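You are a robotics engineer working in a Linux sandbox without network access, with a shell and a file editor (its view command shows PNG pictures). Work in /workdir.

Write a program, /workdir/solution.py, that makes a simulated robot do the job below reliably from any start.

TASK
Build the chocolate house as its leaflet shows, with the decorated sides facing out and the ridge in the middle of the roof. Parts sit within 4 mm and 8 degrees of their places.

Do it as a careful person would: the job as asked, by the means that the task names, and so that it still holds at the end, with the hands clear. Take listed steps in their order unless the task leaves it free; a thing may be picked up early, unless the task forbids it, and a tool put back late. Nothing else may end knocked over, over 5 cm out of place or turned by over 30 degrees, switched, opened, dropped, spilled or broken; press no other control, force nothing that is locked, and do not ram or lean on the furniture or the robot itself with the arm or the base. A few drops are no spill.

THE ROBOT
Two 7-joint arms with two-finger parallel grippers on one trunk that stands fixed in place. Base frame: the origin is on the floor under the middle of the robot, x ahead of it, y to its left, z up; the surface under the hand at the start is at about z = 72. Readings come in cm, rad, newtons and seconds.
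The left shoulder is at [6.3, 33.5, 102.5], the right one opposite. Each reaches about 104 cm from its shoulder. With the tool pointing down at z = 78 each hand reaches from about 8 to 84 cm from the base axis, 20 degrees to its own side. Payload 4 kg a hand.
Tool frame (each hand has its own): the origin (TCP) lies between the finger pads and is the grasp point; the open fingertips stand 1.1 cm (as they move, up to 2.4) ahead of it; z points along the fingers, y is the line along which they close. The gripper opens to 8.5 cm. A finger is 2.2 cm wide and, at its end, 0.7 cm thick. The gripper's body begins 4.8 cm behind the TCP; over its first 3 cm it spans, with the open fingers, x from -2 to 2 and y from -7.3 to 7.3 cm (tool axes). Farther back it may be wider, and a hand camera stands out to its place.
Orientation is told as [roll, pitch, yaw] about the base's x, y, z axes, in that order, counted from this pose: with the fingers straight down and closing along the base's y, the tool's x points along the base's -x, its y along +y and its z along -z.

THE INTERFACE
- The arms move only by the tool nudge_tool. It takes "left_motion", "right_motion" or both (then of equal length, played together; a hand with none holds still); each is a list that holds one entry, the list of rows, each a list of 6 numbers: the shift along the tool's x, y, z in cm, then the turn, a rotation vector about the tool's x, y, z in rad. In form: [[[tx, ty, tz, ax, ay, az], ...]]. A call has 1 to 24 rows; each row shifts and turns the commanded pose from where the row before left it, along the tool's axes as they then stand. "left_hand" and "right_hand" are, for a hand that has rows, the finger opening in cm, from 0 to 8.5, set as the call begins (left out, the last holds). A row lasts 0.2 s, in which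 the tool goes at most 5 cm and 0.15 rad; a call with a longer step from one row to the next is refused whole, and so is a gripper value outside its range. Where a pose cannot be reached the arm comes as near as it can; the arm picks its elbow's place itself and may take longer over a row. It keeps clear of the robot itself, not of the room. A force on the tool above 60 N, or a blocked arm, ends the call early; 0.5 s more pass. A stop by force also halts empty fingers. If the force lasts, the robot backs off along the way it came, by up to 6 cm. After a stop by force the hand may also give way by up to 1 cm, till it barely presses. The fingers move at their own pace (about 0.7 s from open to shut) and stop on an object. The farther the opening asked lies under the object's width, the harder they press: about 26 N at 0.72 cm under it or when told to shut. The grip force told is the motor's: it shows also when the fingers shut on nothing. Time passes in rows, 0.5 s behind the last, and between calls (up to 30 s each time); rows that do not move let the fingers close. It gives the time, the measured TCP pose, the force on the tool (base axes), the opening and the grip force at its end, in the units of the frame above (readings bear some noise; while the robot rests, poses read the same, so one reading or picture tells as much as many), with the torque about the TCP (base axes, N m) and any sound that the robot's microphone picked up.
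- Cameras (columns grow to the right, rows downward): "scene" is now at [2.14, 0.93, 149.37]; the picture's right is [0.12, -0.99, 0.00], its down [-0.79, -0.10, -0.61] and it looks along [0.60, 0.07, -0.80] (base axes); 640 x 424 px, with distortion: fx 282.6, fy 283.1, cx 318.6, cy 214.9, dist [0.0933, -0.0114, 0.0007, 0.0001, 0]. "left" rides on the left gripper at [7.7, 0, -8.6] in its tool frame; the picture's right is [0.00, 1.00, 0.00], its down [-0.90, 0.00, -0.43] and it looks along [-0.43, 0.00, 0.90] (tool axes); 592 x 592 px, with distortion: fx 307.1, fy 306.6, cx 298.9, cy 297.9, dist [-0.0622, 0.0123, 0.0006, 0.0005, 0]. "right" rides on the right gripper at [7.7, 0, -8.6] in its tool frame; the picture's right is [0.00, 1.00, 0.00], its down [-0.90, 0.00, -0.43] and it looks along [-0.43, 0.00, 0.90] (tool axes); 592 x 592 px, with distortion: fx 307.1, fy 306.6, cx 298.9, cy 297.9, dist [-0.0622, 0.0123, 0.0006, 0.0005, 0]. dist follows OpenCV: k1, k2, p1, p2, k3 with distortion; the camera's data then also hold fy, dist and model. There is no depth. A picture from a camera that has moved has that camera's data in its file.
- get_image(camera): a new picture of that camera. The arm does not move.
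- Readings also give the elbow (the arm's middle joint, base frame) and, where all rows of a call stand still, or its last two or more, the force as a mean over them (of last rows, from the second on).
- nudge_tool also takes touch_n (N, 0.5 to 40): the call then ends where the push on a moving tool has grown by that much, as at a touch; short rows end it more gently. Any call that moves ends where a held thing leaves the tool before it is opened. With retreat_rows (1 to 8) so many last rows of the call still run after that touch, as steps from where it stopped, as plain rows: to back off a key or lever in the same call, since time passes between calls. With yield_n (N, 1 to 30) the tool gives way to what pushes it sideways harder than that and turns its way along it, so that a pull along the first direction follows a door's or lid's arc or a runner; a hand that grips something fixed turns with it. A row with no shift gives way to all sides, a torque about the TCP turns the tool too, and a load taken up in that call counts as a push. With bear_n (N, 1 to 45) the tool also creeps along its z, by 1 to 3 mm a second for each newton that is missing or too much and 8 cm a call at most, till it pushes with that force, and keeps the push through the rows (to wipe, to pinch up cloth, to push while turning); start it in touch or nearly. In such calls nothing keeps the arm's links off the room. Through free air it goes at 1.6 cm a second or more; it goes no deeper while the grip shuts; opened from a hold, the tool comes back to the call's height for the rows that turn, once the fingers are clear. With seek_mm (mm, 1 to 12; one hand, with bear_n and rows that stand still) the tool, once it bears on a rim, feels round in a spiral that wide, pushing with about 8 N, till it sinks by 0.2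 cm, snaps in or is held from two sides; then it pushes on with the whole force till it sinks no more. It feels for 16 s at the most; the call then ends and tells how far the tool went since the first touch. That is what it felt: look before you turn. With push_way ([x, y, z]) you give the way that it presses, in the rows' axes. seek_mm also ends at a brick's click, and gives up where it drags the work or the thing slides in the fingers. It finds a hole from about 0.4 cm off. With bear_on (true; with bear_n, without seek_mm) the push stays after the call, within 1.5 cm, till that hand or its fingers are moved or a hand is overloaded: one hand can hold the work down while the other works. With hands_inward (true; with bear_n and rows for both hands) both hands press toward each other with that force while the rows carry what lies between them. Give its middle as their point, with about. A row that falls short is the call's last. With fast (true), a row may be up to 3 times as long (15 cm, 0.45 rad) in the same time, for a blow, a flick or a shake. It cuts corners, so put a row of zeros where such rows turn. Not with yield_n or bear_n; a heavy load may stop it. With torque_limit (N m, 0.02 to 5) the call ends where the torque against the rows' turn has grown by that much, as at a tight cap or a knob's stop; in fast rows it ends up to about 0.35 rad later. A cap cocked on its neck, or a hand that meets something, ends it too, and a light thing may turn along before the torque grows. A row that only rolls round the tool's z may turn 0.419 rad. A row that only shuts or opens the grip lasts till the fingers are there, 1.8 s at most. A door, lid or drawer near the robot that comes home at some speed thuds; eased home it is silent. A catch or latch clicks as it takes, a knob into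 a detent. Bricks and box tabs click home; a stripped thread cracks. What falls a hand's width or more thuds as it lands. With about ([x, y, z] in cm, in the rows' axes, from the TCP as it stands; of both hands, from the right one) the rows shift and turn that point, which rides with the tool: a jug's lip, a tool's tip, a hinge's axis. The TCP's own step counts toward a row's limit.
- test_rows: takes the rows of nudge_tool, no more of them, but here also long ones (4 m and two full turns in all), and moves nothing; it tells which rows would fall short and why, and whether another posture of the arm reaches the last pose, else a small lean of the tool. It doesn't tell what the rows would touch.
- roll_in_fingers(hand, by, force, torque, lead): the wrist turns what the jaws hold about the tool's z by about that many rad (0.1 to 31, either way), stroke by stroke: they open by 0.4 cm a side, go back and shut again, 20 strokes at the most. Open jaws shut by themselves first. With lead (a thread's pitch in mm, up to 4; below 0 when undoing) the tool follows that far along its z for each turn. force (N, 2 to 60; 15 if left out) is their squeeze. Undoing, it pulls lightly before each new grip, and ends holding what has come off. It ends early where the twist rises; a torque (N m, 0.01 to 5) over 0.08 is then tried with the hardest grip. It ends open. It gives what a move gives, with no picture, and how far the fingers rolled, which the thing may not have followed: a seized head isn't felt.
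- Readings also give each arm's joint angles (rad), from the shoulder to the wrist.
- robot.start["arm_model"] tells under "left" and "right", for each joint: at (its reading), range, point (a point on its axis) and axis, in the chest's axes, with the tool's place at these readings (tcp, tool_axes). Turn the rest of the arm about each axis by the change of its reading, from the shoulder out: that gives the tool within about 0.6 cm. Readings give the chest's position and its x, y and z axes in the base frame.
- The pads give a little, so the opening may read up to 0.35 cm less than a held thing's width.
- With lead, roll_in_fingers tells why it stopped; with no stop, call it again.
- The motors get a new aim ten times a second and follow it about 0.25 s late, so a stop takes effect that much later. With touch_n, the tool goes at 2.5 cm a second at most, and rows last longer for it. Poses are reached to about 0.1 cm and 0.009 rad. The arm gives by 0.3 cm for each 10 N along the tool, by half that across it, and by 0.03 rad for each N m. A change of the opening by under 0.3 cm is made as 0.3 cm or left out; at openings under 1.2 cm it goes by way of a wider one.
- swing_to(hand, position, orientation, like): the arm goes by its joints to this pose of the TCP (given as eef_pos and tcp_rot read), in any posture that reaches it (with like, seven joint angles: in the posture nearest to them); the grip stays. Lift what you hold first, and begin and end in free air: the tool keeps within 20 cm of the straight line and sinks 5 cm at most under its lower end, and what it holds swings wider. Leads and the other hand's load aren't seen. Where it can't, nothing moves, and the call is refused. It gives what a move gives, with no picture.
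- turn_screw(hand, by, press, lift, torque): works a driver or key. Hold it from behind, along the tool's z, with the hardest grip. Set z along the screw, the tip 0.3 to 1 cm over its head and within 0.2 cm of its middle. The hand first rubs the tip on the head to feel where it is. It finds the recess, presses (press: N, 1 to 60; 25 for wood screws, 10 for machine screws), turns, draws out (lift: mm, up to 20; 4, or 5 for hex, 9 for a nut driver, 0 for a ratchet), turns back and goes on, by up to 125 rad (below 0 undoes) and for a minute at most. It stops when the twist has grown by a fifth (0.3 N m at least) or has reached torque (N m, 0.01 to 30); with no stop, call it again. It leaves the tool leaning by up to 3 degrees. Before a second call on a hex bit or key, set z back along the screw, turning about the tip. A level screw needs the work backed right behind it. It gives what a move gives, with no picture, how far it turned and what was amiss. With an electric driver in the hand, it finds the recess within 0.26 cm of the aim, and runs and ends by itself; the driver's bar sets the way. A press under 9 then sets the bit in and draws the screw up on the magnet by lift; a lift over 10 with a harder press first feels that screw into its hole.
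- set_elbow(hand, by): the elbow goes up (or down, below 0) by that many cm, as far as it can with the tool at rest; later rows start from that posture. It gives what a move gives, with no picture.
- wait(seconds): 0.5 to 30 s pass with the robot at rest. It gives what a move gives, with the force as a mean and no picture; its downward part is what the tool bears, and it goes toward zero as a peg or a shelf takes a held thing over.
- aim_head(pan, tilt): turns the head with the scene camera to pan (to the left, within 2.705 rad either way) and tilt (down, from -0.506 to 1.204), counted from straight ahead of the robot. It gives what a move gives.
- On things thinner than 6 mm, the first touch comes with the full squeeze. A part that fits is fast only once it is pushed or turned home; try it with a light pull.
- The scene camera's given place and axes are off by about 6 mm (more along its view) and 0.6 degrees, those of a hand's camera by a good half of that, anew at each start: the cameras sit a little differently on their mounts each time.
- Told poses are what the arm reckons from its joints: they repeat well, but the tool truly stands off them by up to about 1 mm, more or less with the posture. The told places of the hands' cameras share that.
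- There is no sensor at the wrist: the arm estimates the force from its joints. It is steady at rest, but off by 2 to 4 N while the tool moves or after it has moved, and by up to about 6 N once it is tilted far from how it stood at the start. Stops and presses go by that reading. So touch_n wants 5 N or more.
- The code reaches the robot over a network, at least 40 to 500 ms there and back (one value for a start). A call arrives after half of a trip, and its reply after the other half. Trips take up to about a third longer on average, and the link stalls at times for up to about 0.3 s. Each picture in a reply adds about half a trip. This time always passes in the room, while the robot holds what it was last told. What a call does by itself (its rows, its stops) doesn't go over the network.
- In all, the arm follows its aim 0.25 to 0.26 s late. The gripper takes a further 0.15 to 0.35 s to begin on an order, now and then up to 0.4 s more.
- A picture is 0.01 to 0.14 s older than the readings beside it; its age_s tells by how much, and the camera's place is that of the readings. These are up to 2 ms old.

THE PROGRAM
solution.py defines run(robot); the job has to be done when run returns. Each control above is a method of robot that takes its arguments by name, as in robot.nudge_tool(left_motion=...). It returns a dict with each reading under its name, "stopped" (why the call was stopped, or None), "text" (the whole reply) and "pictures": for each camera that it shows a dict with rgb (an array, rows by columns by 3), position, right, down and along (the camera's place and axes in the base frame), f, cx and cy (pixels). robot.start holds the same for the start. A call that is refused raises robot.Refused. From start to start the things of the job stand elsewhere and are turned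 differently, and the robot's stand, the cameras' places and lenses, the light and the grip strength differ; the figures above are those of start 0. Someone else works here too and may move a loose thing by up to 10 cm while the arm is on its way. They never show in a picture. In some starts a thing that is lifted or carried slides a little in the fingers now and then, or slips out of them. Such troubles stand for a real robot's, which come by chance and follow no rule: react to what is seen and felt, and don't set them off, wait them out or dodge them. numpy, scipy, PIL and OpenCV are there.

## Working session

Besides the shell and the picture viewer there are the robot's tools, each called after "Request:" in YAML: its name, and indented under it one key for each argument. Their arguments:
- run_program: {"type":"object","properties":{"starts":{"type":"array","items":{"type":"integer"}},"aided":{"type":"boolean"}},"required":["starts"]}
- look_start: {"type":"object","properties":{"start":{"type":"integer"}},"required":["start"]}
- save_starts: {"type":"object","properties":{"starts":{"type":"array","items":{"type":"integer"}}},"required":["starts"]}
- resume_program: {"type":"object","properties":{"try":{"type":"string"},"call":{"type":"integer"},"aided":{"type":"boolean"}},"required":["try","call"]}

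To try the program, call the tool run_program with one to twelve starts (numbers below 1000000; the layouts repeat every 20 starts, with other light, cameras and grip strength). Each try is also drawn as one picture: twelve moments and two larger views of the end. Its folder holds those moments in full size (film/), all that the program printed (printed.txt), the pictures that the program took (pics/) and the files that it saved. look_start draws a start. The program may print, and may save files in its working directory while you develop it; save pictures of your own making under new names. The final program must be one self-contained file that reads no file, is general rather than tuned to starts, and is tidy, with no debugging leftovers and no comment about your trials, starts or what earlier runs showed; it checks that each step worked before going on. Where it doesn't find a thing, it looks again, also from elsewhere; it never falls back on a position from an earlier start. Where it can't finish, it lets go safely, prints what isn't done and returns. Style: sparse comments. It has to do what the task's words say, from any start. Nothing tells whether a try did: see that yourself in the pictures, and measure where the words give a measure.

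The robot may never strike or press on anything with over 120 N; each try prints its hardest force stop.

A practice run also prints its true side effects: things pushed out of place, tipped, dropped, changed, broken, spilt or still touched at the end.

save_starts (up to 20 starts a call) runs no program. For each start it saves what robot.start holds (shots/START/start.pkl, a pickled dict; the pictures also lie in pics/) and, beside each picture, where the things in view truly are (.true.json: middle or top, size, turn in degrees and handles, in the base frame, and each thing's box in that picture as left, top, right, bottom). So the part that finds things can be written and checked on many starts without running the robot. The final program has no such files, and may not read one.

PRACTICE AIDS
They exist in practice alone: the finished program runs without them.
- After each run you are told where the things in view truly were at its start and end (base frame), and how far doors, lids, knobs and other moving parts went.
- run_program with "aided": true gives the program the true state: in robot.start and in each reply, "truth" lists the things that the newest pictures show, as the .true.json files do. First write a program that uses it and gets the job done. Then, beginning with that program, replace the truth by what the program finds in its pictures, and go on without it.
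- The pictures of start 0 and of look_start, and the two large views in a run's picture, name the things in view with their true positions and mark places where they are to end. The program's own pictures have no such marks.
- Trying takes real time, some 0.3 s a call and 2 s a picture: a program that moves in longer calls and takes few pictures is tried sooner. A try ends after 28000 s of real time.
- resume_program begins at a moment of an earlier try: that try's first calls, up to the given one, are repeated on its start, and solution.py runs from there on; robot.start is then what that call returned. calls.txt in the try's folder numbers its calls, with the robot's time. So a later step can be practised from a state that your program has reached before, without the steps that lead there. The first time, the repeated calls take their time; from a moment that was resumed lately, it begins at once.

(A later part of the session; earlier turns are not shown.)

```bash
cd /workdir && cat src/c_arm.py src/d_plan.py
```

```text
# ---------------------------------------------------------------- arms

def limb(a, b, radius):
    ball = unit(np.array([v for v in product((-1, 0, 1), repeat=3) if np.abs(v).sum() in (1, 3)], float)) * radius
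    return Shape([(ROBOT, np.vstack([a + ball, b + ball]))], 2.0)


class Arm:
    EASY = np.array([0, 0.5, 0, 1.5, 0, 1.0, 0])
    PARKED = np.array([-0.45, 0.1, 0, 1.75, 0, 1.29, 0])

    def __init__(self, robot, side):
        self.robot, self.side, self.other = robot, side, None
        start, model = robot.start, robot.start["arm_model"][side]
        chest = frame(np.array(start["chest axes"]).T, start["chest position"])
        self.zero, self.limits = np.array(model["at"]), np.array(model["range"])
        self.points, self.axes = apply(chest, model["point"]), unit(np.array(model["axis"]) @ chest[:3, :3].T)
        self.screws = np.zeros((7, 4, 4))
        self.screws[:, :3, :3] = np.cross(np.eye(3), self.axes[:, None])
        self.screws[:, :3, 3] = np.cross(self.points, self.axes)
        self.tool = chest @ frame(Rot.from_matrix(np.array(model["tool_axes"]).T).as_matrix(), model["tcp"])
        self.links = [Thing("limb", np.eye(4), shape=limb(self.points[k], self.points[k + 2], 6.8), berth=1.0)
                      for k in (1, 3)]
        self.hand = Thing("hand", np.eye(4), berth=2.0)
        self.mount = Thing("mount", np.eye(4))
        self.held = self.grip = None
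        self.calibrated = False
        self.read(start)
        self.lens = Picture(start["pictures"][side])
        self.camera = inv(self.pose) @ self.lens.told

    @property
    def pose(self):
        return self.hand.local

    def read(self, reply):
        turned, position, self.width, joints = (reply[f"{self.side}_{key}"] for key in (
            "tcp_rot", "eef_pos", "width", "joint angles"))
        self.hand.local = frame(Rot.from_euler("xyz", turned).as_matrix() @ DOWN, position)
        self.hand.shape = gripper(round(float(np.clip(self.width, 0, 8.5)), 1))
        self.joints = np.array(joints)
        for link, M in zip(self.links, self.forward(self.joints[None])[1][0, [2, 4]]):
            link.local = M

    def forward(self, q):
        """The tool's pose at each set of joint angles, and how the links have moved."""
        angle = (q - self.zero)[..., None, None]
        M = np.eye(4) + np.sin(angle) * self.screws + (1 - np.cos(angle)) * (self.screws @ self.screws)
        for j in range(1, 7):
            M[:, j] = M[:, j - 1] @ M[:, j]
        return M[:, 6] @ self.tool, M

    def solve(self, poses, like=None):
        """Joint angles for each pose, and how far they are from their limits (below 0: out of reach)."""
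        poses = np.reshape(poses, (-1, 4, 4))
        q = np.zeros((len(poses), 7)) + (self.EASY if like is None else like)
        low, high = self.limits.T
        free = np.array([0] * 6 + [10.0 if like is None else 0])
        for k in range(40 if like is None else 20):
            T, M = self.forward(q)
            error = np.c_[(poses - T)[:, :3, 3] / 30,
                          Rot.from_matrix(poses[:, :3, :3] @ T[:, :3, :3].transpose(0, 2, 1)).as_rotvec()]
            moving = M @ self.screws @ undone(M)
            Jt = np.concatenate([(moving @ T[:, None, :, 3:])[..., :3, 0] / 30, moving[..., [2, 0, 1], [1, 2, 0]]], 2)
            J = Jt.transpose(0, 2, 1)
            ease = (np.array([0.1, 0.05, 0.5, 0.05, 0.1, 0.1, 0.02]) * (self.EASY - q)
                    + np.maximum(0, low + 0.5 - q) - np.maximum(0, q - high + 0.5)) * (like is None and 3 < k < 32)
            step = ease + (Jt @ np.linalg.solve(J @ Jt + 2e-3 * np.eye(6), error[..., None] - J @ ease[..., None]))[..., 0]
            if like is not None and abs(error).max() < 1e-4:
                break
            q = np.clip(q + step * np.minimum(1, 0.5 / (abs(step).max(1, keepdims=True) + 1e-9)), low - free, high + free)
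            q[:, 6] = (q[:, 6] + np.pi) % (2 * np.pi) - np.pi
        margin = np.minimum(q - low - (0, 0, 0, 0.2, 0, 0, 0), high - q)
        return q, np.where(norm(error, axis=1) < 0.004, margin.min(1), -1.0)

    def bodies(self, poses, q, opening=None, load=None):
        """The arm's shapes with their poses; load is a carried shape with its pose in the tool's frame."""
        poses, M = np.reshape(poses, (-1, 4, 4)), self.forward(np.reshape(q, (-1, 7)))[1]
        bodies = [(self.hand.shape if opening is None else gripper(opening), poses)]
        if load:
            bodies.append((load[0], poses @ load[1]))
        return bodies + [(self.links[0].shape, M[:, 2]), (self.links[1].shape, M[:, 4])]

    @property
    def load(self):
        return self.held and (self.held.shape, inv(self.pose) @ self.held.pose)

    def call(self, control, **arguments):
        """Returns whether the motion ran to its end."""
        reply = getattr(self.robot, control)(**arguments)
        for arm in (self, self.other):
            arm.read(reply)
        for arm in (self, self.other):
            if arm.held and arm.width < 0.25:
                part = arm.let_go()
                part.lost = True
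                raise Trouble(f"the {part.name} slipped out of the fingers")
        return not reply["stopped"]

    def move(self, poses, step=4.0, opening=None, **options):
        """Leads the tool through the poses in rows of at most step cm; returns whether it got there."""
        rows, at = [], self.pose
        for T in np.reshape(poses, (-1, 4, 4)):
            v = untwist(inv(at) @ T)
            count = int(max(norm(v[:3]) / step, norm(v[3:]) / min(0.14, 0.06 * step))) + 1
            rows += [np.r_[Rot.from_rotvec(-v[3:] * k / count).apply(v[:3]), v[3:]] / count for k in range(count)]
            at = T
        if opening is not None:
            options[f"{self.side}_hand"] = opening
        return all(self.call("nudge_tool", **{f"{self.side}_motion": [np.array(rows[k:k + 24]).tolist()]}, **options)
                   for k in range(0, len(rows), 24))

    def swing(self, T, q):
        try:
            return self.call("swing_to", hand=self.side, position=T[:3, 3].tolist(), like=q.tolist(),
                             orientation=Rot.from_matrix(T[:3, :3] @ DOWN).as_euler("xyz").tolist())
        except self.robot.Refused:
            return False

    def set_fingers(self, opening):
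        self.call("nudge_tool", **{f"{self.side}_motion": [[[0.0] * 6] * 4], f"{self.side}_hand": opening})

    def let_go(self):
        part, self.held = self.held, None
        part.set_down(part.pose)
        return part

    def picture(self):
        return Picture(self.robot.get_image(camera=self.side)["pictures"][self.side], self.mount)

# ---------------------------------------------------------------- planning

class Grip:
    """The tool's pose on a part, the width it closes to, and the shift that frees the fingers."""

    def __init__(self, tip, ahead, closing, width, away):
        self.pose = frame(np.array([np.cross(closing, ahead), closing, ahead]).T, tip - fingertip(width) * ahead)
        self.width, self.opening = width, round(min(8.5, width + 1.4), 1)
        self.away = shift(*(away @ self.pose[:3, :3]))
        self.cost = 0.0


# For each part: the axis along which the fingers close, the width there, and the middle of what they press on.
PINCHES = {
    "wall": [(Y, 0.6, (0, 0, 2.0)), (Z, 5.7, (0, 0, 2.05))],
    "gable": [(Y, 0.6, (0, 0, 4.0)), (X, 6.0, (0, 0, -0.4))],
    "door": [(X, 2.8, (0, 0, 2.1))],
    "roof slab": [(Y, 0.6, (0, 0, 2.0)), (Z, 6.9, (0, 0, 2.65))],
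    "ridge": [(X, 2.2, (0, 0, 4.0)), (Y, 2.2, (0, 0, 4.0))],
    "tree": [(X, 3.6, (0, 0, 1.2)), (Y, 3.6, (0, 0, 1.2))],
    "fence": [(X, 6.2, (0, 0, 1.3))],
}


def pad_contact(shape, grip):
    """The area with which the weaker pad lies on the part."""
    tip = fingertip(grip.width)
    pad = np.array(list(product(np.arange(-1, 1.05, 0.1), [0], tip - np.arange(0.1, 3.3, 0.1))))
    areas = []
    for side in (-1, 1):
        P = apply(grip.pose, pad + side * (grip.width / 2 - 0.15) * Y)
        inside = np.maximum.reduceat(P @ shape.planes[:, :3].T + shape.planes[:, 3], shape.starts, axis=1).min(1) < 0
        areas.append(0.01 * inside.sum() * (inside[pad[:, 2] > tip - 1.6].any()))
    return min(areas)


@lru_cache(maxsize=None)
def grips(name):
    shape, found = SHAPES[name], []
    for closing, width, middle in PINCHES[name]:
        first = -Z if closing is not Z else Y
        for degrees in range(-180, 180, 15):
            ahead = Rot.from_rotvec(np.radians(degrees) * closing).apply(first).round(9)
            across = np.cross(closing, ahead)
            if width < 1:
                outline = middle - ahead * (20 - shape.cast(middle - 20 * ahead, ahead[None])[0][0])
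                away = 4.0 * Z + abs(ahead[0]) * Z if abs(degrees) <= 45 else -4.5 * ahead
                tips = [outline + 3.0 * ahead] * (abs(degrees) <= 105)
            else:
                away = -3.5 * ahead
                tips = [middle + a * ahead + b * across for a in (1.3, 0.9, 0.5, 0.2) for b in (0, -0.7, 0.7)]
                if name in TAB_LENGTH and abs(ahead[1]) > 0.4:
                    # For a plate that lies flat: the fingertips' leading corner stops just short of its far face.
                    corner = middle + np.sign(ahead[1]) * (0.22 * Y - 1.1 * np.sign(across[1]) * across)
                    tips += [corner + b * np.cross(closing, Y) for b in (0, -0.4, 0.4, -0.9, 0.9)]
            for tip in tips:
                pair = [Grip(tip, ahead, side * closing, width, away) for side in (-1, 1)]
                area = pad_contact(shape, pair[0])
                if area > 0.17 and gap(gripper(round(width + 0.3, 1)), pair[0].pose, shape, np.eye(4), 0.2) > 0.1:
                    for grip in pair:
                        grip.cost = 0.8 / area + 0.3 * abs((tip - middle) @ across) * (width > 1)
                    found += pair
    return found


class Seat:
    """A pose on a board in which a part is to be let go, and the pose it then comes to rest in.
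    Place is the place in the house that it fills, if any."""

    def __init__(self, board, local, rest, place=None, slotted=True, lead=(0, 0, 0), cost=0.0):
        self.board, self.local, self.rest, self.place = board, local, rest, place
        self.slotted, self.lead, self.cost = slotted, np.array(lead), cost

    @property
    def pose(self):
        return self.board.pose @ self.local

    @property
    def hover(self):
        return raised(self.pose, 1.25 if self.slotted else 0.9)

    @property
    def entry(self):
        return shift(*(self.board.pose[:3, :3] @ self.lead)) @ raised(self.hover, 0.3)


def seats(base, place):
    name, T = PLACES[place]
    if name == "roof slab":
        return [Seat(base, T @ propped(a), T, place, False, cost=a / 40) for a in (0, 10, 21, 27, 33)]
    lead = 0.6 * unit((T[:3, 3] - HOUSE_Y * Y) * (1, 1, 0))
    return [Seat(base, S, S, place, name != "ridge", lead) for S in (T @ turn("z", a) for a in SYMMETRY.get(name, [0]))]


def spare_seats(part, things):
    """The free slots of the holders that take the part, to grip it anew there."""
    found = []
    for holder in things:
        for name, x, y in STOCK.get(holder.name, []):
            fits = name == part.name or TAB_LENGTH.get(part.name, 99) < TAB_LENGTH.get(name, 0)
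            if fits and not any(t.parent is holder and near(t.local, spot(x, y), 2, 360) for t in things):
                found += [Seat(holder, spot(x, y, a), spot(x, y, a), cost=4.0) for a in SYMMETRY.get(part.name, (0, 180))]
    return found


def effort(arm, poses):
    """Joint angles for the tool's poses, and how awkward each is."""
    lean = np.degrees(np.arccos(np.clip(-poses[:, 2, 2], -1, 1)))
    q, margin = np.zeros((len(poses), 7)), np.zeros(len(poses))
    if (lean < 100).any():
        q[lean < 100], margin[lean < 100] = arm.solve(poses[lean < 100])
    cost = (lean / 50) ** 2 + 12 * np.maximum(0, 0.45 - margin) ** 2 + 3 * np.maximum(0, q[:, 0] - 0.6) ** 2
    return q, np.where(margin > 0.05, cost, np.inf)


def squeeze_cost(arm, T, beyond, grip, q, obstacles):
    """What it costs to work at T: the open fingers come or go there, and the tool also passes the poses beyond."""
    way = np.array([T, *between(T, T @ grip.away, 3), *beyond])
    room = clearance([(gripper(grip.width), T), (gripper(grip.opening), way)], obstacles, 0.7)
    if room < 0.05:
        return np.inf
    joints, margin = arm.solve(way[[0, 3, -1]], q)
    if margin.min() < 0.03 or clearance(arm.bodies(T, joints[0])[-2:], obstacles, 0.7) < 0.5:
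        return np.inf
    return 4 * (0.7 - room) ** 2


def cheapest(bounds, extra):
    """The index and total of the least bounds[index] + extra(index), asking for as few extras as it can."""
    best, least = None, np.inf
    for flat in np.argsort(bounds, axis=None):
        index = np.unravel_index(flat, bounds.shape)
        if bounds[index] >= least - 0.1:
            break
        total = bounds[index] + extra(*index)
        if total < least:
            best, least = index, total
    return best, least


def meetings(arm, obstacles):
    """Poses in free air, with joint angles and cost, in which the arm can hold its part out to the other hand."""
    shape, in_hand = arm.load
    turns = Rot.random(500, random_state=0).as_matrix()
    starts = np.array([frame(R, (x, 0, TABLE_Z + 19)) @ shift(*-shape.centre) for R in turns for x in (40, 48)])
    tools = starts @ inv(in_hand)
    inward = -tools[:, 1, 2] * np.sign(arm.points[1, 1])
    starts, tools = starts[inward > 0.3], tools[inward > 0.3]
    q, cost = effort(arm, tools)
    good = (k for k in np.argsort(cost)
            if cost[k] < 4 and clearance(arm.bodies(tools[k], q[k], load=arm.load), obstacles, 3) >= 3)
    return [(starts[k], q[k], cost[k]) for k in islice(good, 60)]


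class Plan:
    """A grip with which the arm gets a part from where it is, even the other hand, to one of the seats.
    Without seats, it is a grip to pick the part up."""

    def __init__(self, arm, part, choices, obstacles):
        self.arm, self.part, self.cost = arm, part, np.inf
        held, giver = arm.held is part, arm.other if arm.other.held is part else None
        others = [t for t in obstacles if t is not part]
        options = [arm.grip] if held else grips(part.name)
        if giver:
            hold = inv(part.pose) @ giver.pose
            options = [g for g in options
                       if gap(gripper(g.opening), [g.pose, g.pose @ g.away], giver.hand.shape, hold, 0.7) >= 0.6]
            starts = meetings(giver, others)
        else:
            # A plate has play in its slot: leaning it there gives the arm some more reach.
            leans = (0, -4, 4, -7, 7) if part.name in ("gable", "roof slab") and part.root.name in STOCK else (0,)
            starts = [(part.pose @ turn("x", lean), lean, abs(lean) / 4) for lean in leans]
        if not options or not starts:
            return
        G = np.array([inv(part.pose) @ arm.pose] if held else [g.pose for g in options])
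        _, first, alike = np.unique(G[:, :3, :3].round(3).reshape(-1, 9) + 0.0, True, True, axis=0)

        def efforts(poses):
            q, cost = effort(arm, (np.array(poses)[:, None] @ G[first]).reshape(-1, 4, 4))
            return q.reshape(len(poses), -1, 7)[:, alike.ravel()], cost.reshape(len(poses), -1)[:, alike.ravel()]

        @lru_cache(maxsize=None)
        def picking(k, g):
            T, q = starts[k][0] @ G[g], pick_q[k, g]
            if giver:
                arms = ghosts(giver.bodies(starts[k][0] @ hold, starts[k][1]))
                return squeeze_cost(arm, T, [T @ shift(z=-8)], options[g], q, others + arms)
            return 0.0 if held else squeeze_cost(arm, T, [raised(T, 1.5)], options[g], q, others)

        @lru_cache(maxsize=None)
        def putting(s, g):
            if not choices:
                return 0.0
            return squeeze_cost(arm, choices[s].pose @ G[g], [choices[s].entry @ G[g]], options[g], put_q[s, g], others)

        pick_q, pick = (arm.joints[None, None], np.zeros((1, 1))) if held else efforts([start[0] for start in starts])
        put_q, put = efforts([seat.pose for seat in choices]) if choices else (pick_q[:1], np.zeros((1, len(G))))
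        pick = pick + [g.cost for g in options] + [[start[2]] for start in starts]
        put = put + ([[seat.cost] for seat in choices] or 0) + abs(part.pose[1, 3] - arm.points[1, 1]) / 40

        def extra(k, s, g):
            return picking(k, g) + putting(s, g) if picking(k, g) < np.inf else np.inf

        best, self.cost = cheapest(pick[:, None] + put, extra)
        if best:
            k, s, g = best
            self.grip, self.seat = options[g], choices[s] if choices else None
            self.pick_q, self.put_q = pick_q[k, g], put_q[s, g]
            self.lean, self.meeting = (0, (starts[k][0] @ hold, starts[k][1])) if giver else (starts[k][1], None)


def ghosts(bodies):
    return [Thing("ghost", poses[0], shape=shape) for shape, poses in bodies]


def exits(arm, T, q, obstacles, berth, opening=None, height=0.0):
    """Poses in free air that the tool gets to in a straight line from T, those nearest to the height first."""
    ahead = np.arctan2(*(arm.points[1] - T[:3, 3])[1::-1])
    sideways = [(0, 0)] + [(r * np.cos(ahead + a), r * np.sin(ahead + a))
                           for r, angles in ((3.5, (0, 1, -1, 2, -2, 3)), (8, (0, 1, -1)), (14, (0,))) for a in angles]
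    steps = sorted(((*side, up) for side in sideways for up in (0, 2.5, 5, 8, 11, 15, 20)),
                   key=lambda s: 1.5 * norm(s[:2]) + abs(s[2] - height) + 9 * (s[2] < height))
    ends = np.array([shift(*step) @ T for step in steps])
    needed = min(0.4, clearance(arm.bodies(T, q, opening, arm.load), obstacles, 0.5) - 0.05)
    for end, joints, margin in zip(ends, *arm.solve(ends, q)):
        if margin > 0 and clearance(arm.bodies(end, joints, opening, arm.load), obstacles, berth) >= berth:
            way = between(T, end, int(apart(T, end)[0]) + 1)
            if clearance(arm.bodies(way, [q, joints], opening, arm.load), obstacles, 0.5) >= needed:
                yield end, joints


def sweep(arm, start, q0, end, q1):
    """The tool's poses, and the joint angles, on the way by the joints from one posture to another."""
    count = int(max(apart(start, end)[0] / 1.9, apart(start, end)[1] / 3.8, abs(q1 - q0).max() / 0.065)) + 1
    share = np.arange(count + 1)[:, None] / count
    q = q0 + share * (q1 - q0)
    T = arm.forward(q)[0]
    a, b = untwist(inv(T[0]) @ start), untwist(inv(T[-1]) @ end)
    return np.array([t @ twist(a + s * (b - a)) for t, s in zip(T, share)]), q


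def route(arm, goal, q, obstacles, opening=None):
    """A clear way through free air from near the tool to near the goal, and the posture at its end."""
    berth = 1.5 if arm.held else 2.5
    outs = list(islice(exits(arm, arm.pose, arm.joints, obstacles, berth), 0, 24, 3))
    ins = list(islice(exits(arm, goal, q, obstacles, berth, opening), 0, 24, 3))
    pairs = sorted(product(outs, ins), key=lambda p: apart(arm.pose, p[0][0])[0] + apart(goal, p[1][0])[0])
    parked = arm.forward(arm.PARKED[None])[0][0], arm.PARKED
    for via in ([], [parked]):
        for out, into in pairs:
            stops = [out, *via, into]
            poses, joints = (np.concatenate(a) for a in zip(*[sweep(arm, *a, *b) for a, b in zip(stops, stops[1:])]))
            if clearance(arm.bodies(poses, joints, opening, arm.load), obstacles, berth) >= berth - 0.3:
                return np.array([*poses[:-1:2], poses[-1]]), into[1]
    return None


def viewpoints(arm, target, distances, elevations):
    """Poses of the tool from which its camera sees the target beside the fingers, the easiest first."""
    poses = np.array([shift(*target) @ turn("z", azimuth) @ turn("y", -90 - elevation) @ turn("z", roll)
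                      @ shift(z=-distance) @ turn("x", -12) @ inv(arm.camera)
                      for azimuth, elevation, distance, roll in product(
                          range(0, 360, 20), elevations, distances, range(0, 360, 90))])
    q, cost = effort(arm, poses)
    return [(poses[k], q[k], cost[k]) for k in np.argsort(cost) if cost[k] < np.inf]
```

```bash
cd /workdir && sed -n 1,280p src/e_build.py
```

```text
# ---------------------------------------------------------------- getting about

class Robot:
    """The two arms and the things that they know of."""

    def __init__(self, robot):
        self.robot = robot
        self.arms = left, right = Arm(robot, "left"), Arm(robot, "right")
        left.other, right.other = right, left
        self.things = []

    def room(self):
        return [t for t in self.things if not t.lost and not t.root.lost]

    def scene(self):
        return self.room() + [t for arm in self.arms for t in (arm.hand, *arm.links)]

    def obstacles(self, arm, with_other=True):
        return [t for t in self.room() if t is not arm.held] + [arm.other.hand, *arm.other.links] * with_other

    def travel(self, arm, goal, q, opening=None):
        way = route(arm, goal, q, self.obstacles(arm), opening)
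        for mover in (arm.other, arm):
            if way is None and not mover.held and self.park(mover):
                way = route(arm, goal, q, self.obstacles(arm), opening)
        if way is None:
            raise Trouble(f"there is no clear way for the {arm.side} arm")
        poses, joints = way
        if not near(arm.pose, poses[0], 0.5, 2) and not arm.move(poses[0], step=2.0):
            raise Trouble(f"the {arm.side} arm met something")
        if not arm.move(poses[1:], opening=opening):
            raise Trouble(f"the {arm.side} arm met something")
        if not near(arm.pose, poses[-1], 0.8, 3) or (not arm.held and abs(arm.joints - joints).max() > 0.6):
            arm.swing(poses[-1], joints)
        if not near(arm.pose, poses[-1], 0.8, 3):
            raise Trouble(f"the {arm.side} arm fell short")
        if not near(poses[-1], goal, 0.1, 1):
            self.creep(arm, goal)

    def approach(self, arm, T, q, opening=None, height=0.0):
        """Travels to free air near the pose."""
        others = self.obstacles(arm, arm.other.held is not None)
        for goal, joints in exits(arm, T, arm.solve(T, q)[0][0], others, 2.5, opening, height):
            return self.travel(arm, goal, joints, opening)
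        raise Trouble(f"the {arm.side} hand cannot get to its work")

    def creep(self, arm, poses):
        start = arm.pose
        if not arm.move(poses, step=0.5, touch_n=9):
            arm.move(between(arm.pose, start, int(apart(arm.pose, start)[0] / 2) + 1)[0], step=0.5)
            raise Trouble(f"the {arm.side} hand touched something")

    def park(self, arm):
        """Takes the arm out to its side; returns whether it moved."""
        goal = arm.forward(arm.PARKED[None])[0][0]
        way = None if near(arm.pose, goal, 3, 10) else route(arm, goal, arm.PARKED, self.obstacles(arm))
        return way is not None and arm.move(way[0][0], step=2.0) and arm.move(way[0][1:])

    def clear_view(self):
        for arm in self.arms + self.arms[:1]:
            if not arm.held:
                self.park(arm)

    def watch(self, arm, ghost, merit, elevations, keep_off=(), aside=-99):
        """Brings the arm's camera to where it would see most of the ghost, weighing directions by their merit.
        Its wrist stays so far to its own side. Returns whether there was such a place."""
        target = apply(ghost.pose, ghost.shape.centre * (1, 1, 0.5))
        obstacles = self.obstacles(arm) + list(keep_off)
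        scene = [t for t in self.obstacles(arm.other, False) if not near(t.pose, ghost.pose, 0.1, 1)] + [*keep_off[:1], ghost]

        def worth(T, q, cost):
            way = apply(T, arm.camera[:3, 3]) - target
            return merit(unit(way)) / norm(way) / (1 + 0.15 * cost + 0.05 * norm(q - arm.joints))

        def seen(T):
            camera = copy(arm.lens)
            camera.told = T @ arm.camera
            return 5 + len(Edges(camera, [ghost], scene + [Thing("hand", T, shape=gripper(8.5))]).pixels)

        def free(T, q, _):
            bodies = arm.bodies(T, q, 8.5)
            return ((apply(T, -20 * Z) - target)[1] * np.sign(arm.points[1, 1]) > aside
                    and clearance(bodies, [], 10) >= 10 and clearance(bodies, obstacles, 4) >= 4)

        views = sorted(viewpoints(arm, target, (27, 34, 41), elevations), key=lambda view: -worth(*view))
        views = [(arm.pose, arm.joints, -1)] * (arm.width > 8) + views
        best = [(seen(T) * worth(T, q, cost), T, q) for T, q, cost in islice((v for v in views if free(*v)), 60)]
        for _, T, q in sorted(best, key=lambda b: -b[0])[:6]:
            if T is not arm.pose and route(arm, T, q, self.obstacles(arm), 8.5):
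                self.travel(arm, T, q, 8.5)
            if near(arm.pose, T, 1, 4):
                return True
        return False


# ---------------------------------------------------------------- finding and measuring

def level(node):
    """Puts a board's model flat on the table."""
    T = node.local
    node.local = spot(T[0, 3], T[1, 3], np.degrees(np.arctan2(T[1, 0], T[0, 0])),
                      TABLE_Z - (node.shape.low[2] if node.shape else 0))


class Surveyor(Robot):
    """Keeps the models of the things where the things are."""

    def __init__(self, robot):
        super().__init__(robot)
        self.head = Thing("mount", np.eye(4))
        for name in ("base", "roof holder", "wall holder", "leaflet", "ridge"):
            thing = Thing(name, spot(55, 0, z=TABLE_Z), berth=1.5 * (name == "leaflet"))
            thing.lost = True
            self.things += [thing] + [Thing(part, spot(x, y), thing) for part, x, y in STOCK.get(name, [])]
        self.base = self.things[0]
        self.seen = set()

    def overview(self, pan=0.05):
        self.robot.aim_head(pan=pan, tilt=0.92)
        return Picture(self.robot.get_image(camera="scene")["pictures"]["scene"], self.head)

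    def locate(self, thing, pictures, reach):
        """Searches the pictures for a thing within reach of where it was, and puts its model at the likeliest pose.
        Returns the share of its edges that show there."""
        group = [t for t in self.things if t.rides_on(thing) and (t is thing or not t.lost)]
        scene = [t for t in self.scene() if t not in group]
        boards = [t for t in scene if t.name in ("base", *STOCK)]
        part, was = thing.name in PINCHES, thing.pose
        dropped = part and thing in self.seen
        step = 1.2 if part else 2.5
        places = thing.middle[:2] + list(product(np.arange(-(reach // step), reach // step + 1) * step, repeat=2))
        places = np.c_[places, np.full(len(places), TABLE_Z)]
        for board in boards * dropped:
            places[(abs(apply(inv(board.pose), places)) < board.shape.high)[:, :2].all(1), 2] = board.pose[2, 3]
        moves = np.tile(np.eye(4), (len(places), 1, 1))
        moves[:, :3, 3] = places
        groups = [moves @ turn("z", yaw) @ T for T in lying(thing.name)[:3 if dropped else 1] for yaw in range(0, 360, 15)]
        sway = spread((0.6, 0.6, 0.5), (9, 9, 6)) if dropped else spread((step / 2, step / 2, 0), (0, 0, 6))
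        found = scan([Colours(p, scene) for p in pictures], [(t.shape, inv(was) @ t.pose) for t in group],
                     groups + [was[None]] * dropped, sway)
        best = 0, 0, was
        for score, T in [f for f in found[:5] if f[0] > max(0, 0.6 * found[0][0])]:
            self.place(thing, T)
            free = {thing: spread(0.4, 5)} if dropped else {thing.root: spread((0.5, 0.5, 0), (0, 0, 2))}
            edges = share(fit(pictures, group, scene + group, free, list(free)))
            best = max(best, (score * edges ** 2, edges, thing.pose), key=lambda b: b[0])
        self.place(thing, best[2])
        return best[1]

    def place(self, thing, pose):
        if thing.name in PINCHES:
            thing.set_down(pose)
        else:
            thing.local = pose

    def find(self, thing):
        """Looks for a lost thing with the head, then with a hand from one side after another.
        A part that has fallen must show in two pictures of a hand."""
        fallen = thing.name in PINCHES and thing in self.seen
        was, pictures = thing.pose, []
        self.clear_view()
        for attempt in range(8):
            if attempt in (0, 4):
                self.place(thing, was)
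                edges = self.locate(thing, [self.overview(0.05 - 0.05 * attempt)], 28 if thing in self.seen and not attempt else 48)
            else:
                pictures = pictures[-1:] + self.look_at(thing, pictures[-2:])
                edges = self.locate(thing, pictures, 7 if edges > 0.5 else 22) if pictures else 0
            if edges > 0.6 and (not fallen or (len(pictures) == 2 and attempt != 4)):
                thing.lost = False
                self.seen.update(t for t in self.things if t.rides_on(thing))
                return self.settle(thing, pictures) if fallen else None
            if edges < 0.4:
                self.place(thing, was)
        self.place(thing, was)
        raise Stuck(f"the {thing.name} is not to be found")

    def look_at(self, thing, earlier):
        """A picture of the thing by the nearer free hand, from another side than the earlier ones."""
        def merit(direction):
            fresh = min([norm(direction - unit(p.pose[:3, 3] - thing.middle)) for p in earlier] + [0.8])
            return fresh ** 2 * (1.5 - (thing.name == "tree") * direction @ thing.pose[:3, 2])

        for arm in sorted(self.arms, key=lambda arm: abs(arm.points[1, 1] - thing.middle[1])):
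            if not arm.held and self.watch(arm, Thing(thing.name, thing.pose), merit, (45, 60, 75)):
                return [arm.picture()]
        return []

    def settle(self, part, pictures):
        """Refines the pose of a fallen part: a tree by the corners of its trunk, a plate by what it lies on."""
        start, best = part.pose, (-1, None)
        for spin in range(0, 90, 15) if part.name == "tree" else [0]:
            part.set_down(start @ turn("z", spin))
            hits = fit(pictures, [part], self.scene(), {part: spread(0.2, (3, 3, 6))})[part][0]
            best = max(best, (hits, part.pose), key=lambda b: b[0])
        T = best[1]
        middle = apply(T, part.shape.centre)
        for rest, top in product(lying(part.name) * (part.name != "tree"),
                                 [TABLE_Z] + [t.pose[2, 3] for t in self.room() if t.name in ("base", *STOCK)]):
            flat = Thing("spot", T @ inv(rest))
            level(flat)
            flat = spot(*middle[:2], z=top) @ frame(flat.local[:3, :3]) @ rest
            others = [t for t in self.room() if t is not part]
            if near(flat, T, 0.5, 5) and clearance([(part.shape, raised(flat, 0.1))], others, 0.1) > 0.02:
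                T = flat
        part.set_down(T)

    def measure(self, pictures, board, reach):
        """Fits the board with all on it, as the first picture's arm reckons; raises Trouble if it has moved."""
        things = [t for t in self.room() if t.rides_on(board)]
        level(board)
        was = board.local
        free = {board: spread((reach, reach, 0.12), (0.25, 0.25, 4 * reach)),
                **{p.slack: spread(0.15, 0.25) for p in pictures[1:]}}
        edges = share(fit(pictures, things, self.scene(), free, [board] * (reach > 0.3)))
        if edges < 0.68 and board.shape:
            fitted, board.local = board.local, was
            again = self.locate(board, pictures, 13)
            if again < edges + 0.1:
                board.local = fitted
            edges = max(edges, again)
        if edges < 0.5:
            board.local, (board if board.shape else things[0]).lost = was, True
            raise Trouble(f"the {things[0].name} is not where it was")
        if not near(board.local, was, 2.2, 8):
            raise Trouble(f"the {things[0].name} has moved")

    def review(self):
        """Checks with the head whether anything stands elsewhere now."""
        self.clear_view()
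        picture = self.overview()
        for root in {t.root: None for t in self.room() if t.root.name != "hand"}:
            things, was = [t for t in self.room() if t.rides_on(root)], root.local
            found = fit([picture], things, self.scene(), {root: spread((0.7, 0.7, 0), (0, 0, 2))}, [root])
            if share(found) < 0.55:
                root.local = was
                (root if root.shape else things[0]).lost = sum(total for _, total in found.values()) > 40

    def calibrate(self, arm):
        """Finds how the hand's camera sits on its mount, from pictures of the base with the wrist rolled."""
        centre = self.base.pose[:3, 3]
        ahead = unit(unit((centre - arm.points[1]) * (1, 1, 0)) * 0.4 - Z)
        across = unit(np.cross(ahead, Z))
        T = frame(np.array([np.cross(across, ahead), across, ahead]).T, centre - 19 * ahead)
        T = min((T, T @ turn("z", 180)), key=lambda T: abs(arm.solve(T)[0][0, 6]))
        pictures, seen_from = [], []
        for roll in (-75, 0, 75):
            goal = T @ turn("z", roll)
            self.travel(arm, goal, arm.solve(goal)[0][0], 8.5)
            pictures.append(arm.picture())
            if len(pictures) == 1:
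                self.locate(self.base, pictures, 6)
            self.measure(pictures[-1:], self.base, 0.6)
            seen_from.append(inv(self.base.pose) @ pictures[-1].pose)
        spreads = np.r_[spread(0.4, 0.5), spread((2, 2, 0.06), (0.3, 0.3, 5))]
        level(self.base)

        def errors(x):
            mount, base = twist(x[:6] * spreads[:6]), self.base.pose @ twist(x[6:] * spreads[6:])
            return np.concatenate([x] + [untwist(inv(p.told @ mount) @ base @ S) / spread(0.04, 0.1)
                                         for p, S in zip(pictures, seen_from)])

        result = least_squares(errors, np.zeros(12))
        if abs(result.fun).max() > 7:
            raise Trouble(f"the pictures of the {arm.side} hand disagree")
        arm.mount.local = twist(result.x[:6] * spreads[:6])
        self.base.local = self.base.local @ twist(result.x[6:] * spreads[6:])
        arm.calibrated = True
        self.park(arm)

    def calibrate_head(self):
        """Corrects the head camera's pose by the base, which the hands have measured, and the other things with it."""
        picture = self.overview()
        before = picture.pose
        if share(fit([picture], [self.base], self.scene(), {self.head: spread(0.6, 0.7)}, [self.head])) < 0.6:
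            self.head.local = np.eye(4)
        correction = picture.pose @ inv(before)
        for root in {t.root for t in self.room()} - {self.base}:
            root.local = correction @ root.local
```

```bash
cd /workdir && sed -n 281,530p src/e_build.py; cat src/z_dev.py
```

```text
            level(root)

    def check_hold(self, arm, pictures):
        """Measures how the part lies in the fingers; returns whether it has slid."""
        pads = arm.held.parent
        was = pads.local
        close, *wide = (spread((by, 0.05, by), (0.4, degrees, 0.4)) for by, degrees in ((0.07, 0.8), (0.3, 2), (0.7, 7), (0.5, 25)))
        self.agrees = refit(pictures, arm.held, pads, self.scene(), close, wide)
        if self.agrees < 0.35:
            pads.local = was
        return not near(was, pads.local, 0.3, 3)


# ---------------------------------------------------------------- building

class Builder(Surveyor):
    # Offsets (along, across, degrees) at which a part is offered to its slot. A tree can spin unseen in the fingers.
    OFFERS = [(0, 0, 0), (0.16, 0, 0), (-0.16, 0, 0), (0, 0.13, 0), (0, -0.13, 0), (0, 0, 0), (0.3, 0, 0), (-0.3, 0, 0)]
    SPINS = [(0, 0, a) for a in (0, 5, -5, 10, -10, 15, -15)]

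    def __init__(self, robot):
        super().__init__(robot)
        self.built = {}

    def take(self, plan):
        arm, part, grip = plan.arm, plan.part, plan.grip
        giver = arm.other if plan.meeting else None

        def tool():
            return part.pose @ turn("x", plan.lean) @ grip.pose

        def look(reach):
            if giver:
                self.check_hold(giver, [giver.picture(), arm.picture()])
            else:
                self.measure([arm.picture()], part.root, reach)

        if giver:
            self.travel(giver, *plan.meeting)
        opening = min(8.5, round(grip.opening + 0.25 * abs(plan.lean), 1))
        for again in (False, True):
            self.approach(arm, tool() @ grip.away, plan.pick_q, opening, 0 if giver else 8)
            if giver or not plan.seat or self.post_watcher(plan) or again:
                break
            self.clear_view()
        look(0.6)
        arm.move(between(arm.pose, tool() @ grip.away, 2)[0], step=2.0)
        self.creep(arm, [tool() @ grip.away] + [tool()] * (not part.loose and not giver))
        if part.loose or giver:
            look(0.35)
            self.creep(arm, [tool() @ grip.away, tool()])
        else:
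            look(0.25)
        if not near(arm.pose, tool(), 1.0, 5):
            raise Trouble(f"the {part.name} has moved")
        if not near(arm.pose, tool(), 0.2, 1.2):
            arm.move(tool(), step=0.5)
        arm.set_fingers(0.0)
        if abs(arm.width - grip.width) > 0.35:
            self.release(arm, grip)
            part.lost = not giver
            raise Trouble(f"the fingers missed the {part.name}")
        up = Z if part.loose else part.pose[:3, 2] - np.radians(plan.lean) * part.pose[:3, 1]
        part.local = part.local @ turn("x", plan.lean)
        if giver:
            giver.let_go()
        self.clasp(arm, part, grip)
        if giver:
            self.release(giver, giver.grip)
        else:
            arm.move(shift(*1.5 * up) @ arm.pose, step=0.6)

    def clasp(self, arm, part, grip):
        """The part rides with the hand from now on, squared by the pads."""
        pads = Thing("pads", shift(z=fingertip(grip.width) - 1.2), arm.hand)
        ideal = inv(grip.pose)
        off = untwist(inv(pads.pose) @ part.pose @ inv(ideal) @ pads.local) * (1, 0, 1, 0, 1, 0)
        part.parent, part.local = pads, twist(off) @ inv(pads.local) @ ideal
        arm.held, arm.grip = part, grip

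    def release(self, arm, grip):
        if arm.held:
            arm.let_go()
        arm.set_fingers(grip.opening)
        arm.move(arm.pose @ grip.away, step=0.6)

    def post_watcher(self, plan):
        """Brings the other hand's camera to where it will see the part over its seat."""
        arm = plan.arm
        end = plan.seat.hover @ (inv(arm.load[1]) if arm.held else plan.grip.pose)
        poses, joints = sweep(arm, arm.pose, arm.joints, raised(end, 6), plan.put_q)
        keep_off = [ghost for T, q in [(end, plan.put_q), *zip(poses[::-5], joints[::-5])]
                    for ghost in ghosts(arm.bodies(T, q, plan.grip.opening))]
        posted = self.watch(arm.other, Thing(plan.part.name, plan.seat.hover),
                            lambda direction: 0.1 + min(0.7, abs(direction @ end[:3, 1])), (25, 36, 47), keep_off, 14)
        if not posted:
            self.park(arm.other)
        return posted

    def put(self, plan):
        arm, part, seat = plan.arm, plan.part, plan.seat

        def tool(pose):
            return pose @ inv(part.pose) @ arm.pose

        def look(reach):
            pictures = [arm.picture(), arm.other.picture()]
            self.measure(pictures, seat.board, reach)
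            if self.check_hold(arm, pictures) and Plan(arm, part, [seat], self.room()).cost == np.inf:
                raise Trouble(f"the {part.name} has slid in the fingers")

        self.approach(arm, tool(seat.entry), plan.put_q, height=2.5)
        look(0.6)
        self.creep(arm, [tool(seat.entry), tool(seat.hover)])
        for x, y, yaw in self.SPINS * (part.name == "tree") + self.OFFERS:
            for _ in range(3):
                look(0.25)
                close = near(part.pose, seat.hover, 0.3, 1.5)
                arm.move(tool(seat.hover @ spot(x, y, yaw)), step=0.5)
                if close:
                    break
            arm.move(tool(raised(seat.pose, 0.0 if seat.slotted else 0.08) @ spot(x, y, yaw)), step=0.2, touch_n=6)
            if part.pose[2, 3] - seat.pose[2, 3] < 0.4:
                break
            arm.move(raised(arm.pose, 0.6), step=0.5)
        else:
            raise Trouble(f"the {part.name} does not go in")
        self.release(arm, arm.grip)
        pictures = [arm.picture(), arm.other.picture()]
        part.parent, part.local = seat.board, seat.rest
        if seat.place is not None:
            self.built[seat.place] = part
        self.measure(pictures, seat.board, 0.25)
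        self.check_seated([part], pictures)

    def check_seated(self, parts, pictures):
        for part in parts:
            rest = part.local
            found = fit(pictures, [part], self.scene(), {part: spread(0.2, 3)}, [part])
            fitted, part.local = part.local, rest
            steady = fit(pictures, [part], self.scene(), {part: spread(0.05, 1)}, reaches=(3, 2))
            part.local = rest
            off = not near(fitted @ shift(*part.shape.centre), rest @ shift(*part.shape.centre), 0.4, 8)
            if steady[part][1] > 40 and (max(share(found), share(steady)) < 0.4 or (off and share(found) > share(steady) + 0.15)):
                self.built = {place: t for place, t in self.built.items() if t is not part}
                part.set_down(part.pose)
                part.lost = True
        if any(part.lost for part in parts):
            raise Trouble(f"the {next(part.name for part in parts if part.lost)} does not sit right")

    def best_plan(self, arms, part, choices):
        return min((Plan(arm, part, choices, self.room()) for arm in arms), key=lambda plan: plan.cost)

    def choose(self, places):
        """The plan for the next part of a step. A part that has fallen goes first."""
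        name = PLACES[places[0]][0]
        parts = [t for t in self.room() if t.name == name and t not in self.built.values()]
        choices = [seat for place in places for seat in seats(self.base, place)]
        for arm in self.arms:
            if arm.held:
                choices += spare_seats(arm.held, self.room())
                plan = self.best_plan([arm], arm.held, choices)
                return plan if plan.cost < 20 else self.best_plan([arm.other], arm.held, choices)
        for part in parts:
            if part.loose:
                plan = self.best_plan(self.arms, part, choices + spare_seats(part, self.room()))
                return plan if plan.cost < 20 else self.best_plan(self.arms, part, [])
        plans = {(i, k): self.best_plan(self.arms, part, seats(self.base, place))
                 for i, part in enumerate(parts) for k, place in enumerate(places)}

        def total(key):
            rest = plans.get((1 - key[0], 1 - key[1]))
            return plans[key].cost + (0.9 * min(rest.cost, 50) if rest else 0)

        plan = plans[min(plans, key=total)]
        return plan if plan.cost < np.inf else self.best_plan(self.arms, parts[0], spare_seats(parts[0], self.room()))

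    def open_places(self):
        return [place for place in range(len(PLACES)) if place not in self.built]

    def advance(self):
        """Does the next thing that is needed; returns whether the house is finished."""
        for thing in self.things:
            if thing.lost:
                self.find(thing)
        if not all(arm.calibrated for arm in self.arms):
            for arm in self.arms:
                if not arm.calibrated:
                    self.calibrate(arm)
            self.calibrate_head()
        places = self.open_places()
        if not places:
            return self.inspect()
        plan = self.choose([place for place in places if PLACES[place][0] == PLACES[places[0]][0]])
        if plan.cost == np.inf:
            raise Trouble(f"there is no grip for the {plan.part.name}")
        watched = not plan.arm.held and not plan.meeting
        if not plan.arm.held:
            self.take(plan)
        if plan.seat:
            if not watched:
                self.post_watcher(plan)
            self.put(plan)
        return False

    def inspect(self):
        self.clear_view()
        pictures = self.look_at(self.base, [])
        pictures += self.look_at(self.base, pictures)
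        if pictures:
            self.measure(pictures, self.base, 0.6)
            self.check_seated(list(self.built.values()), pictures)
        return True

    def build(self):
        tries, trouble = Counter(), None
        while True:
            stage = len(self.built)
            tries[stage] += 1
            if tries[stage] > 12:
                raise Stuck(trouble or "no try brought it further")
            try:
                if trouble and tries[stage] % 3 == 0:
                    self.review()
                if self.advance():
                    return
            except Trouble as cause:
                trouble = cause

    def stand_down(self):
        """Lowers what a hand still holds till it rests, lets it go, and takes the hands away."""
        for arm in self.arms:
            with suppress(Trouble):
                if arm.held:
                    height = apply(arm.held.pose, arm.held.shape.corners)[:, 2].min() - TABLE_Z
                    arm.move(raised(arm.pose, -height), step=0.4, touch_n=6)
                    self.release(arm, arm.grip)
        self.clear_view()


def run(robot):
    builder = Builder(robot)
    try:
        builder.build()
    except Stuck as cause:
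        missing = [PLACES[place][0] for place in builder.open_places()]
        print(f"Not finished: {cause}. Not in place: {', '.join(missing) or 'none that is known'}.")
    builder.stand_down()

# ---- DEV
import pickle as _pk, time as _tm, traceback as _tb, io as _io
np.set_printoptions(precision=2, suppress=True, linewidth=200)
_D = dict(npic=0, nfit=0, ncall=0, t=0, truth=None, b=None)
_log = open("log.txt", "w")
def LOG(*a):
    print("[%d %.0fs]" % (_D["ncall"], _D["t"]), *a, file=_log, flush=True)
_CL = ("Shape", "Thing", "Picture", "Arm", "Builder", "Grip", "Seat", "Plan")
def _plain(o, memo):
    if id(o) in memo: return memo[id(o)]
    if isinstance(o, Shape):
        for n, s in SHAPES.items():
            if s is o: return ("@shape", n)
        if hasattr(o, "key"): return ("@gripper", o.key)
    if isinstance(o, _Robot): return None
    if type(o).__name__ in _CL:
        r = memo[id(o)] = {"@": type(o).__name__}
        for k, v in o.__dict__.items():
            r[k] = ("@rgb", o.idx) if k == "rgb" else None if k.startswith("_") else _plain(v, memo)
        return r
    if isinstance(o, dict): return {"@dict": [(_plain(k, memo), _plain(v, memo)) for k, v in o.items()]}
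    if isinstance(o, set): return {"@set": [_plain(v, memo) for v in o]}
    if isinstance(o, (list, tuple)): return [_plain(v, memo) for v in o]
    return None if callable(o) else o
_snaps = open("snaps.pkl", "wb")
def SNAP(tag, **k):
    _D["nfit"] += 1
    _pk.dump((_D["nfit"], tag, _plain(dict(k, call=_D["ncall"]), {})), _snaps); _snaps.flush()
    return _D["nfit"]
_g0 = gripper
def gripper(o):
    s = _g0(o); s.key = o; return s
_pi = Picture.__init__
def _pinit(self, data, *a):
    _pi(self, data, *a); self.idx = _D["npic"]
Picture.__init__ = _pinit
class _Robot:
    def __init__(s, r): s.r = r; s.start = r.start; s.Refused = r.Refused
    def __getattr__(s, n):
        def f(**k):
            try: o = getattr(s.r, n)(**k)
            except s.Refused as e:
                LOG("  REFUSED", n, e); raise
            _D["ncall"] += 1; _D["t"] = o.get("time", _D["t"])
            if n == "get_image":
                _D["npic"] += 1
                if "truth" in o: _D["truth"] = o["truth"]; SNAP("truth", idx=_D["npic"], truth=repr(o["truth"]))
            else:
                for arm in _D["b"].arms:
                    h = arm.side
                    if h + "_motion" in k or k.get("hand") == h:
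                        e = ""
                        if h + "_motion" in k:
                            T = arm.pose
                            for r in k[h + "_motion"][0]: T = T @ twist(r)
                            R = Rot.from_euler("xyz", o[h + "_tcp_rot"]).as_matrix() @ DOWN
                            e = "d %s err %s %.1f" % (T[:3, 3] - arm.pose[:3, 3], o[h + "_eef_pos"] - T[:3, 3], apart(T, frame(R))[1])
                        snd = [l for l in o.get("text", "").split("\n") if "sound" in l or "heard" in l]
                        LOG("   ", n[:5], h[0], len(k[h + "_motion"][0]) if h + "_motion" in k else "", np.array(o[h + "_eef_pos"]), e, "q", np.array(o[h + "_joint angles"]), "w", o[h + "_width"], "F", o[h + "_ft_force"], (o["stopped"] or "")[:110], *snd)
            return o
        return f
def _wrap(cls, name, pre=None, post=None):
    f = getattr(cls, name) if cls else globals().get(name)
    def g(*a, **k):
        c = pre(*a, **k) if pre else None
        t = _tm.time()
        try: r = f(*a, **k)
        except (Trouble, Stuck) as e:
            if not getattr(e, "seen", 0): e.seen = 1; LOG("TROUBLE in", name, e); print("[%d] trouble in" % _D["ncall"], name + ":", e)
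            raise
        if post: post(c, r, _tm.time() - t, *a, **k)
        return r
    setattr(cls, name, g) if cls else globals().__setitem__(name, g)
def _v(T):
    v = untwist(T); return "%s %s" % (v[:3], np.degrees(v[3:]).round(1))
def _truth(t):
    c = [x for x in _D["truth"] or [] if x["name"].endswith(t.name)]
    if not c: return ""
    x = min(c, key=lambda x: norm(x["centre"] - t.middle))
    return "TRUE off %s yaw %s/%.0f tilt %s/%.0f" % (t.middle - x["centre"], x["yaw"], np.degrees(np.arctan2(t.pose[1, 0], t.pose[0, 0])), x["tilt"], np.degrees(np.arccos(min(1, t.pose[2, 2]))))
def _fit_pre(pictures, things, scene, free, search=None, reaches=(5, 3, 2, 2)):
    return SNAP("fit", pictures=pictures, things=things, scene=scene, free=free, search=search, reaches=reaches), {n: n.local for n in free}
def _fit_post(c, r, dt, pictures, things, scene, free, *a, **k):
    LOG(" fit#%d" % c[0], [p.idx for p in pictures], "%.2f" % share(r), " ".join("%s %d/%d" % (t.name[-5:], *r[t]) for t in things if r[t][1])[:80], "|", "; ".join(n.name[-6:] + " " + _v(inv(c[1][n]) @ n.local) for n in free))
_wrap(None, "fit", _fit_pre, _fit_post)
_wrap(Builder, "__init__", lambda s, r: _D.update(b=s))
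_wrap(Builder, "take", lambda s, p, *a: LOG("TAKE#%d" % SNAP("take", b=s, plan=p), p.part.name, p.arm.side, "cost %.1f" % p.cost, "lean", p.lean, "meet" * bool(p.meeting), "at", p.part.pose[:3, 3], "grip", p.grip.pose[:3, 3], p.grip.pose[:3, 2], p.grip.pose[:3, 1], "q", p.pick_q, "->", p.put_q))
_wrap(Builder, "put", lambda s, p, *a: LOG("PUT#%d" % SNAP("put", b=s, plan=p), p.part.name, p.seat.board.name, p.seat.local[:3, 3], "q", p.put_q, "FACE %.2f" % abs(unit(apply(p.arm.other.pose, p.arm.other.camera[:3, 3]) - p.seat.hover[:3, 3]) @ (p.seat.hover @ inv(p.arm.load[1]))[:3, 1])), lambda c, r, dt, s, p: LOG("DONE", p.part.name, _truth(p.part)))
_wrap(Builder, "calibrate", None, lambda c, r, dt, s, arm: LOG("MOUNT", arm.side, _v(arm.mount.local)))
_wrap(Builder, "travel", lambda s, arm, goal, q, *a: LOG("  travel#%d" % SNAP("travel", b=s, arm=arm, goal=goal, q=q, a=a), arm.side, goal[:3, 3], "q", q))
_wrap(Builder, "watch", None, lambda c, r, dt, s, arm, *a: LOG("  watch %.1fs" % dt, r, (arm.pose @ arm.camera)[:3, 3]))
_wrap(Builder, "locate", lambda s, t, p, reach: SNAP("locate", b=s, thing=t, pictures=p, reach=reach), lambda c, r, dt, s, t, p, reach: LOG("LOCATE#%d %.1fs" % (c, dt), t.name, "%.2f" % r, t.middle, t.pose[:3, 1], _truth(t)))
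_wrap(Builder, "find", None, lambda c, r, dt, s, t: LOG("FOUND", t.name, t.middle, t.pose[:3, 1], t.pose[:3, 2], _truth(t)))
def _hold_post(c, r, dt, s, arm, p):
    LOG(" HOLD#%d" % c[0], "SLID" * r, _v(inv(c[1]) @ arm.held.parent.local), _truth(arm.held))
    if r: print("[%d] slid" % _D["ncall"], arm.held.name, _v(inv(c[1]) @ arm.held.parent.local))
_wrap(Builder, "check_hold", lambda s, arm, p: (SNAP("hold", b=s, arm=arm, pictures=p), arm.held.parent.local), _hold_post)
_wrap(Builder, "choose", lambda s, p: SNAP("choose", b=s, places=p), lambda c, r, dt, s, p: LOG("CHOOSE#%d %.1fs" % (c, dt)))
_wrap(Builder, "advance"); _wrap(Builder, "review", lambda s: LOG("REVIEW")); _wrap(Builder, "build")
_run = run
def run(robot):
    t0 = _tm.time(); c0 = _tm.process_time()
    try: _run(_Robot(robot))
    except Exception:
        LOG(_tb.format_exc()); print(_tb.format_exc()[-600:])
    print("DEV built %d calls %d pics %d sim %.0fs real %.0fs cpu %.0fs" % (len(_D["b"].built), _D["ncall"], _D["npic"], _D["t"], _tm.time() - t0, _tm.process_time() - c0))
```

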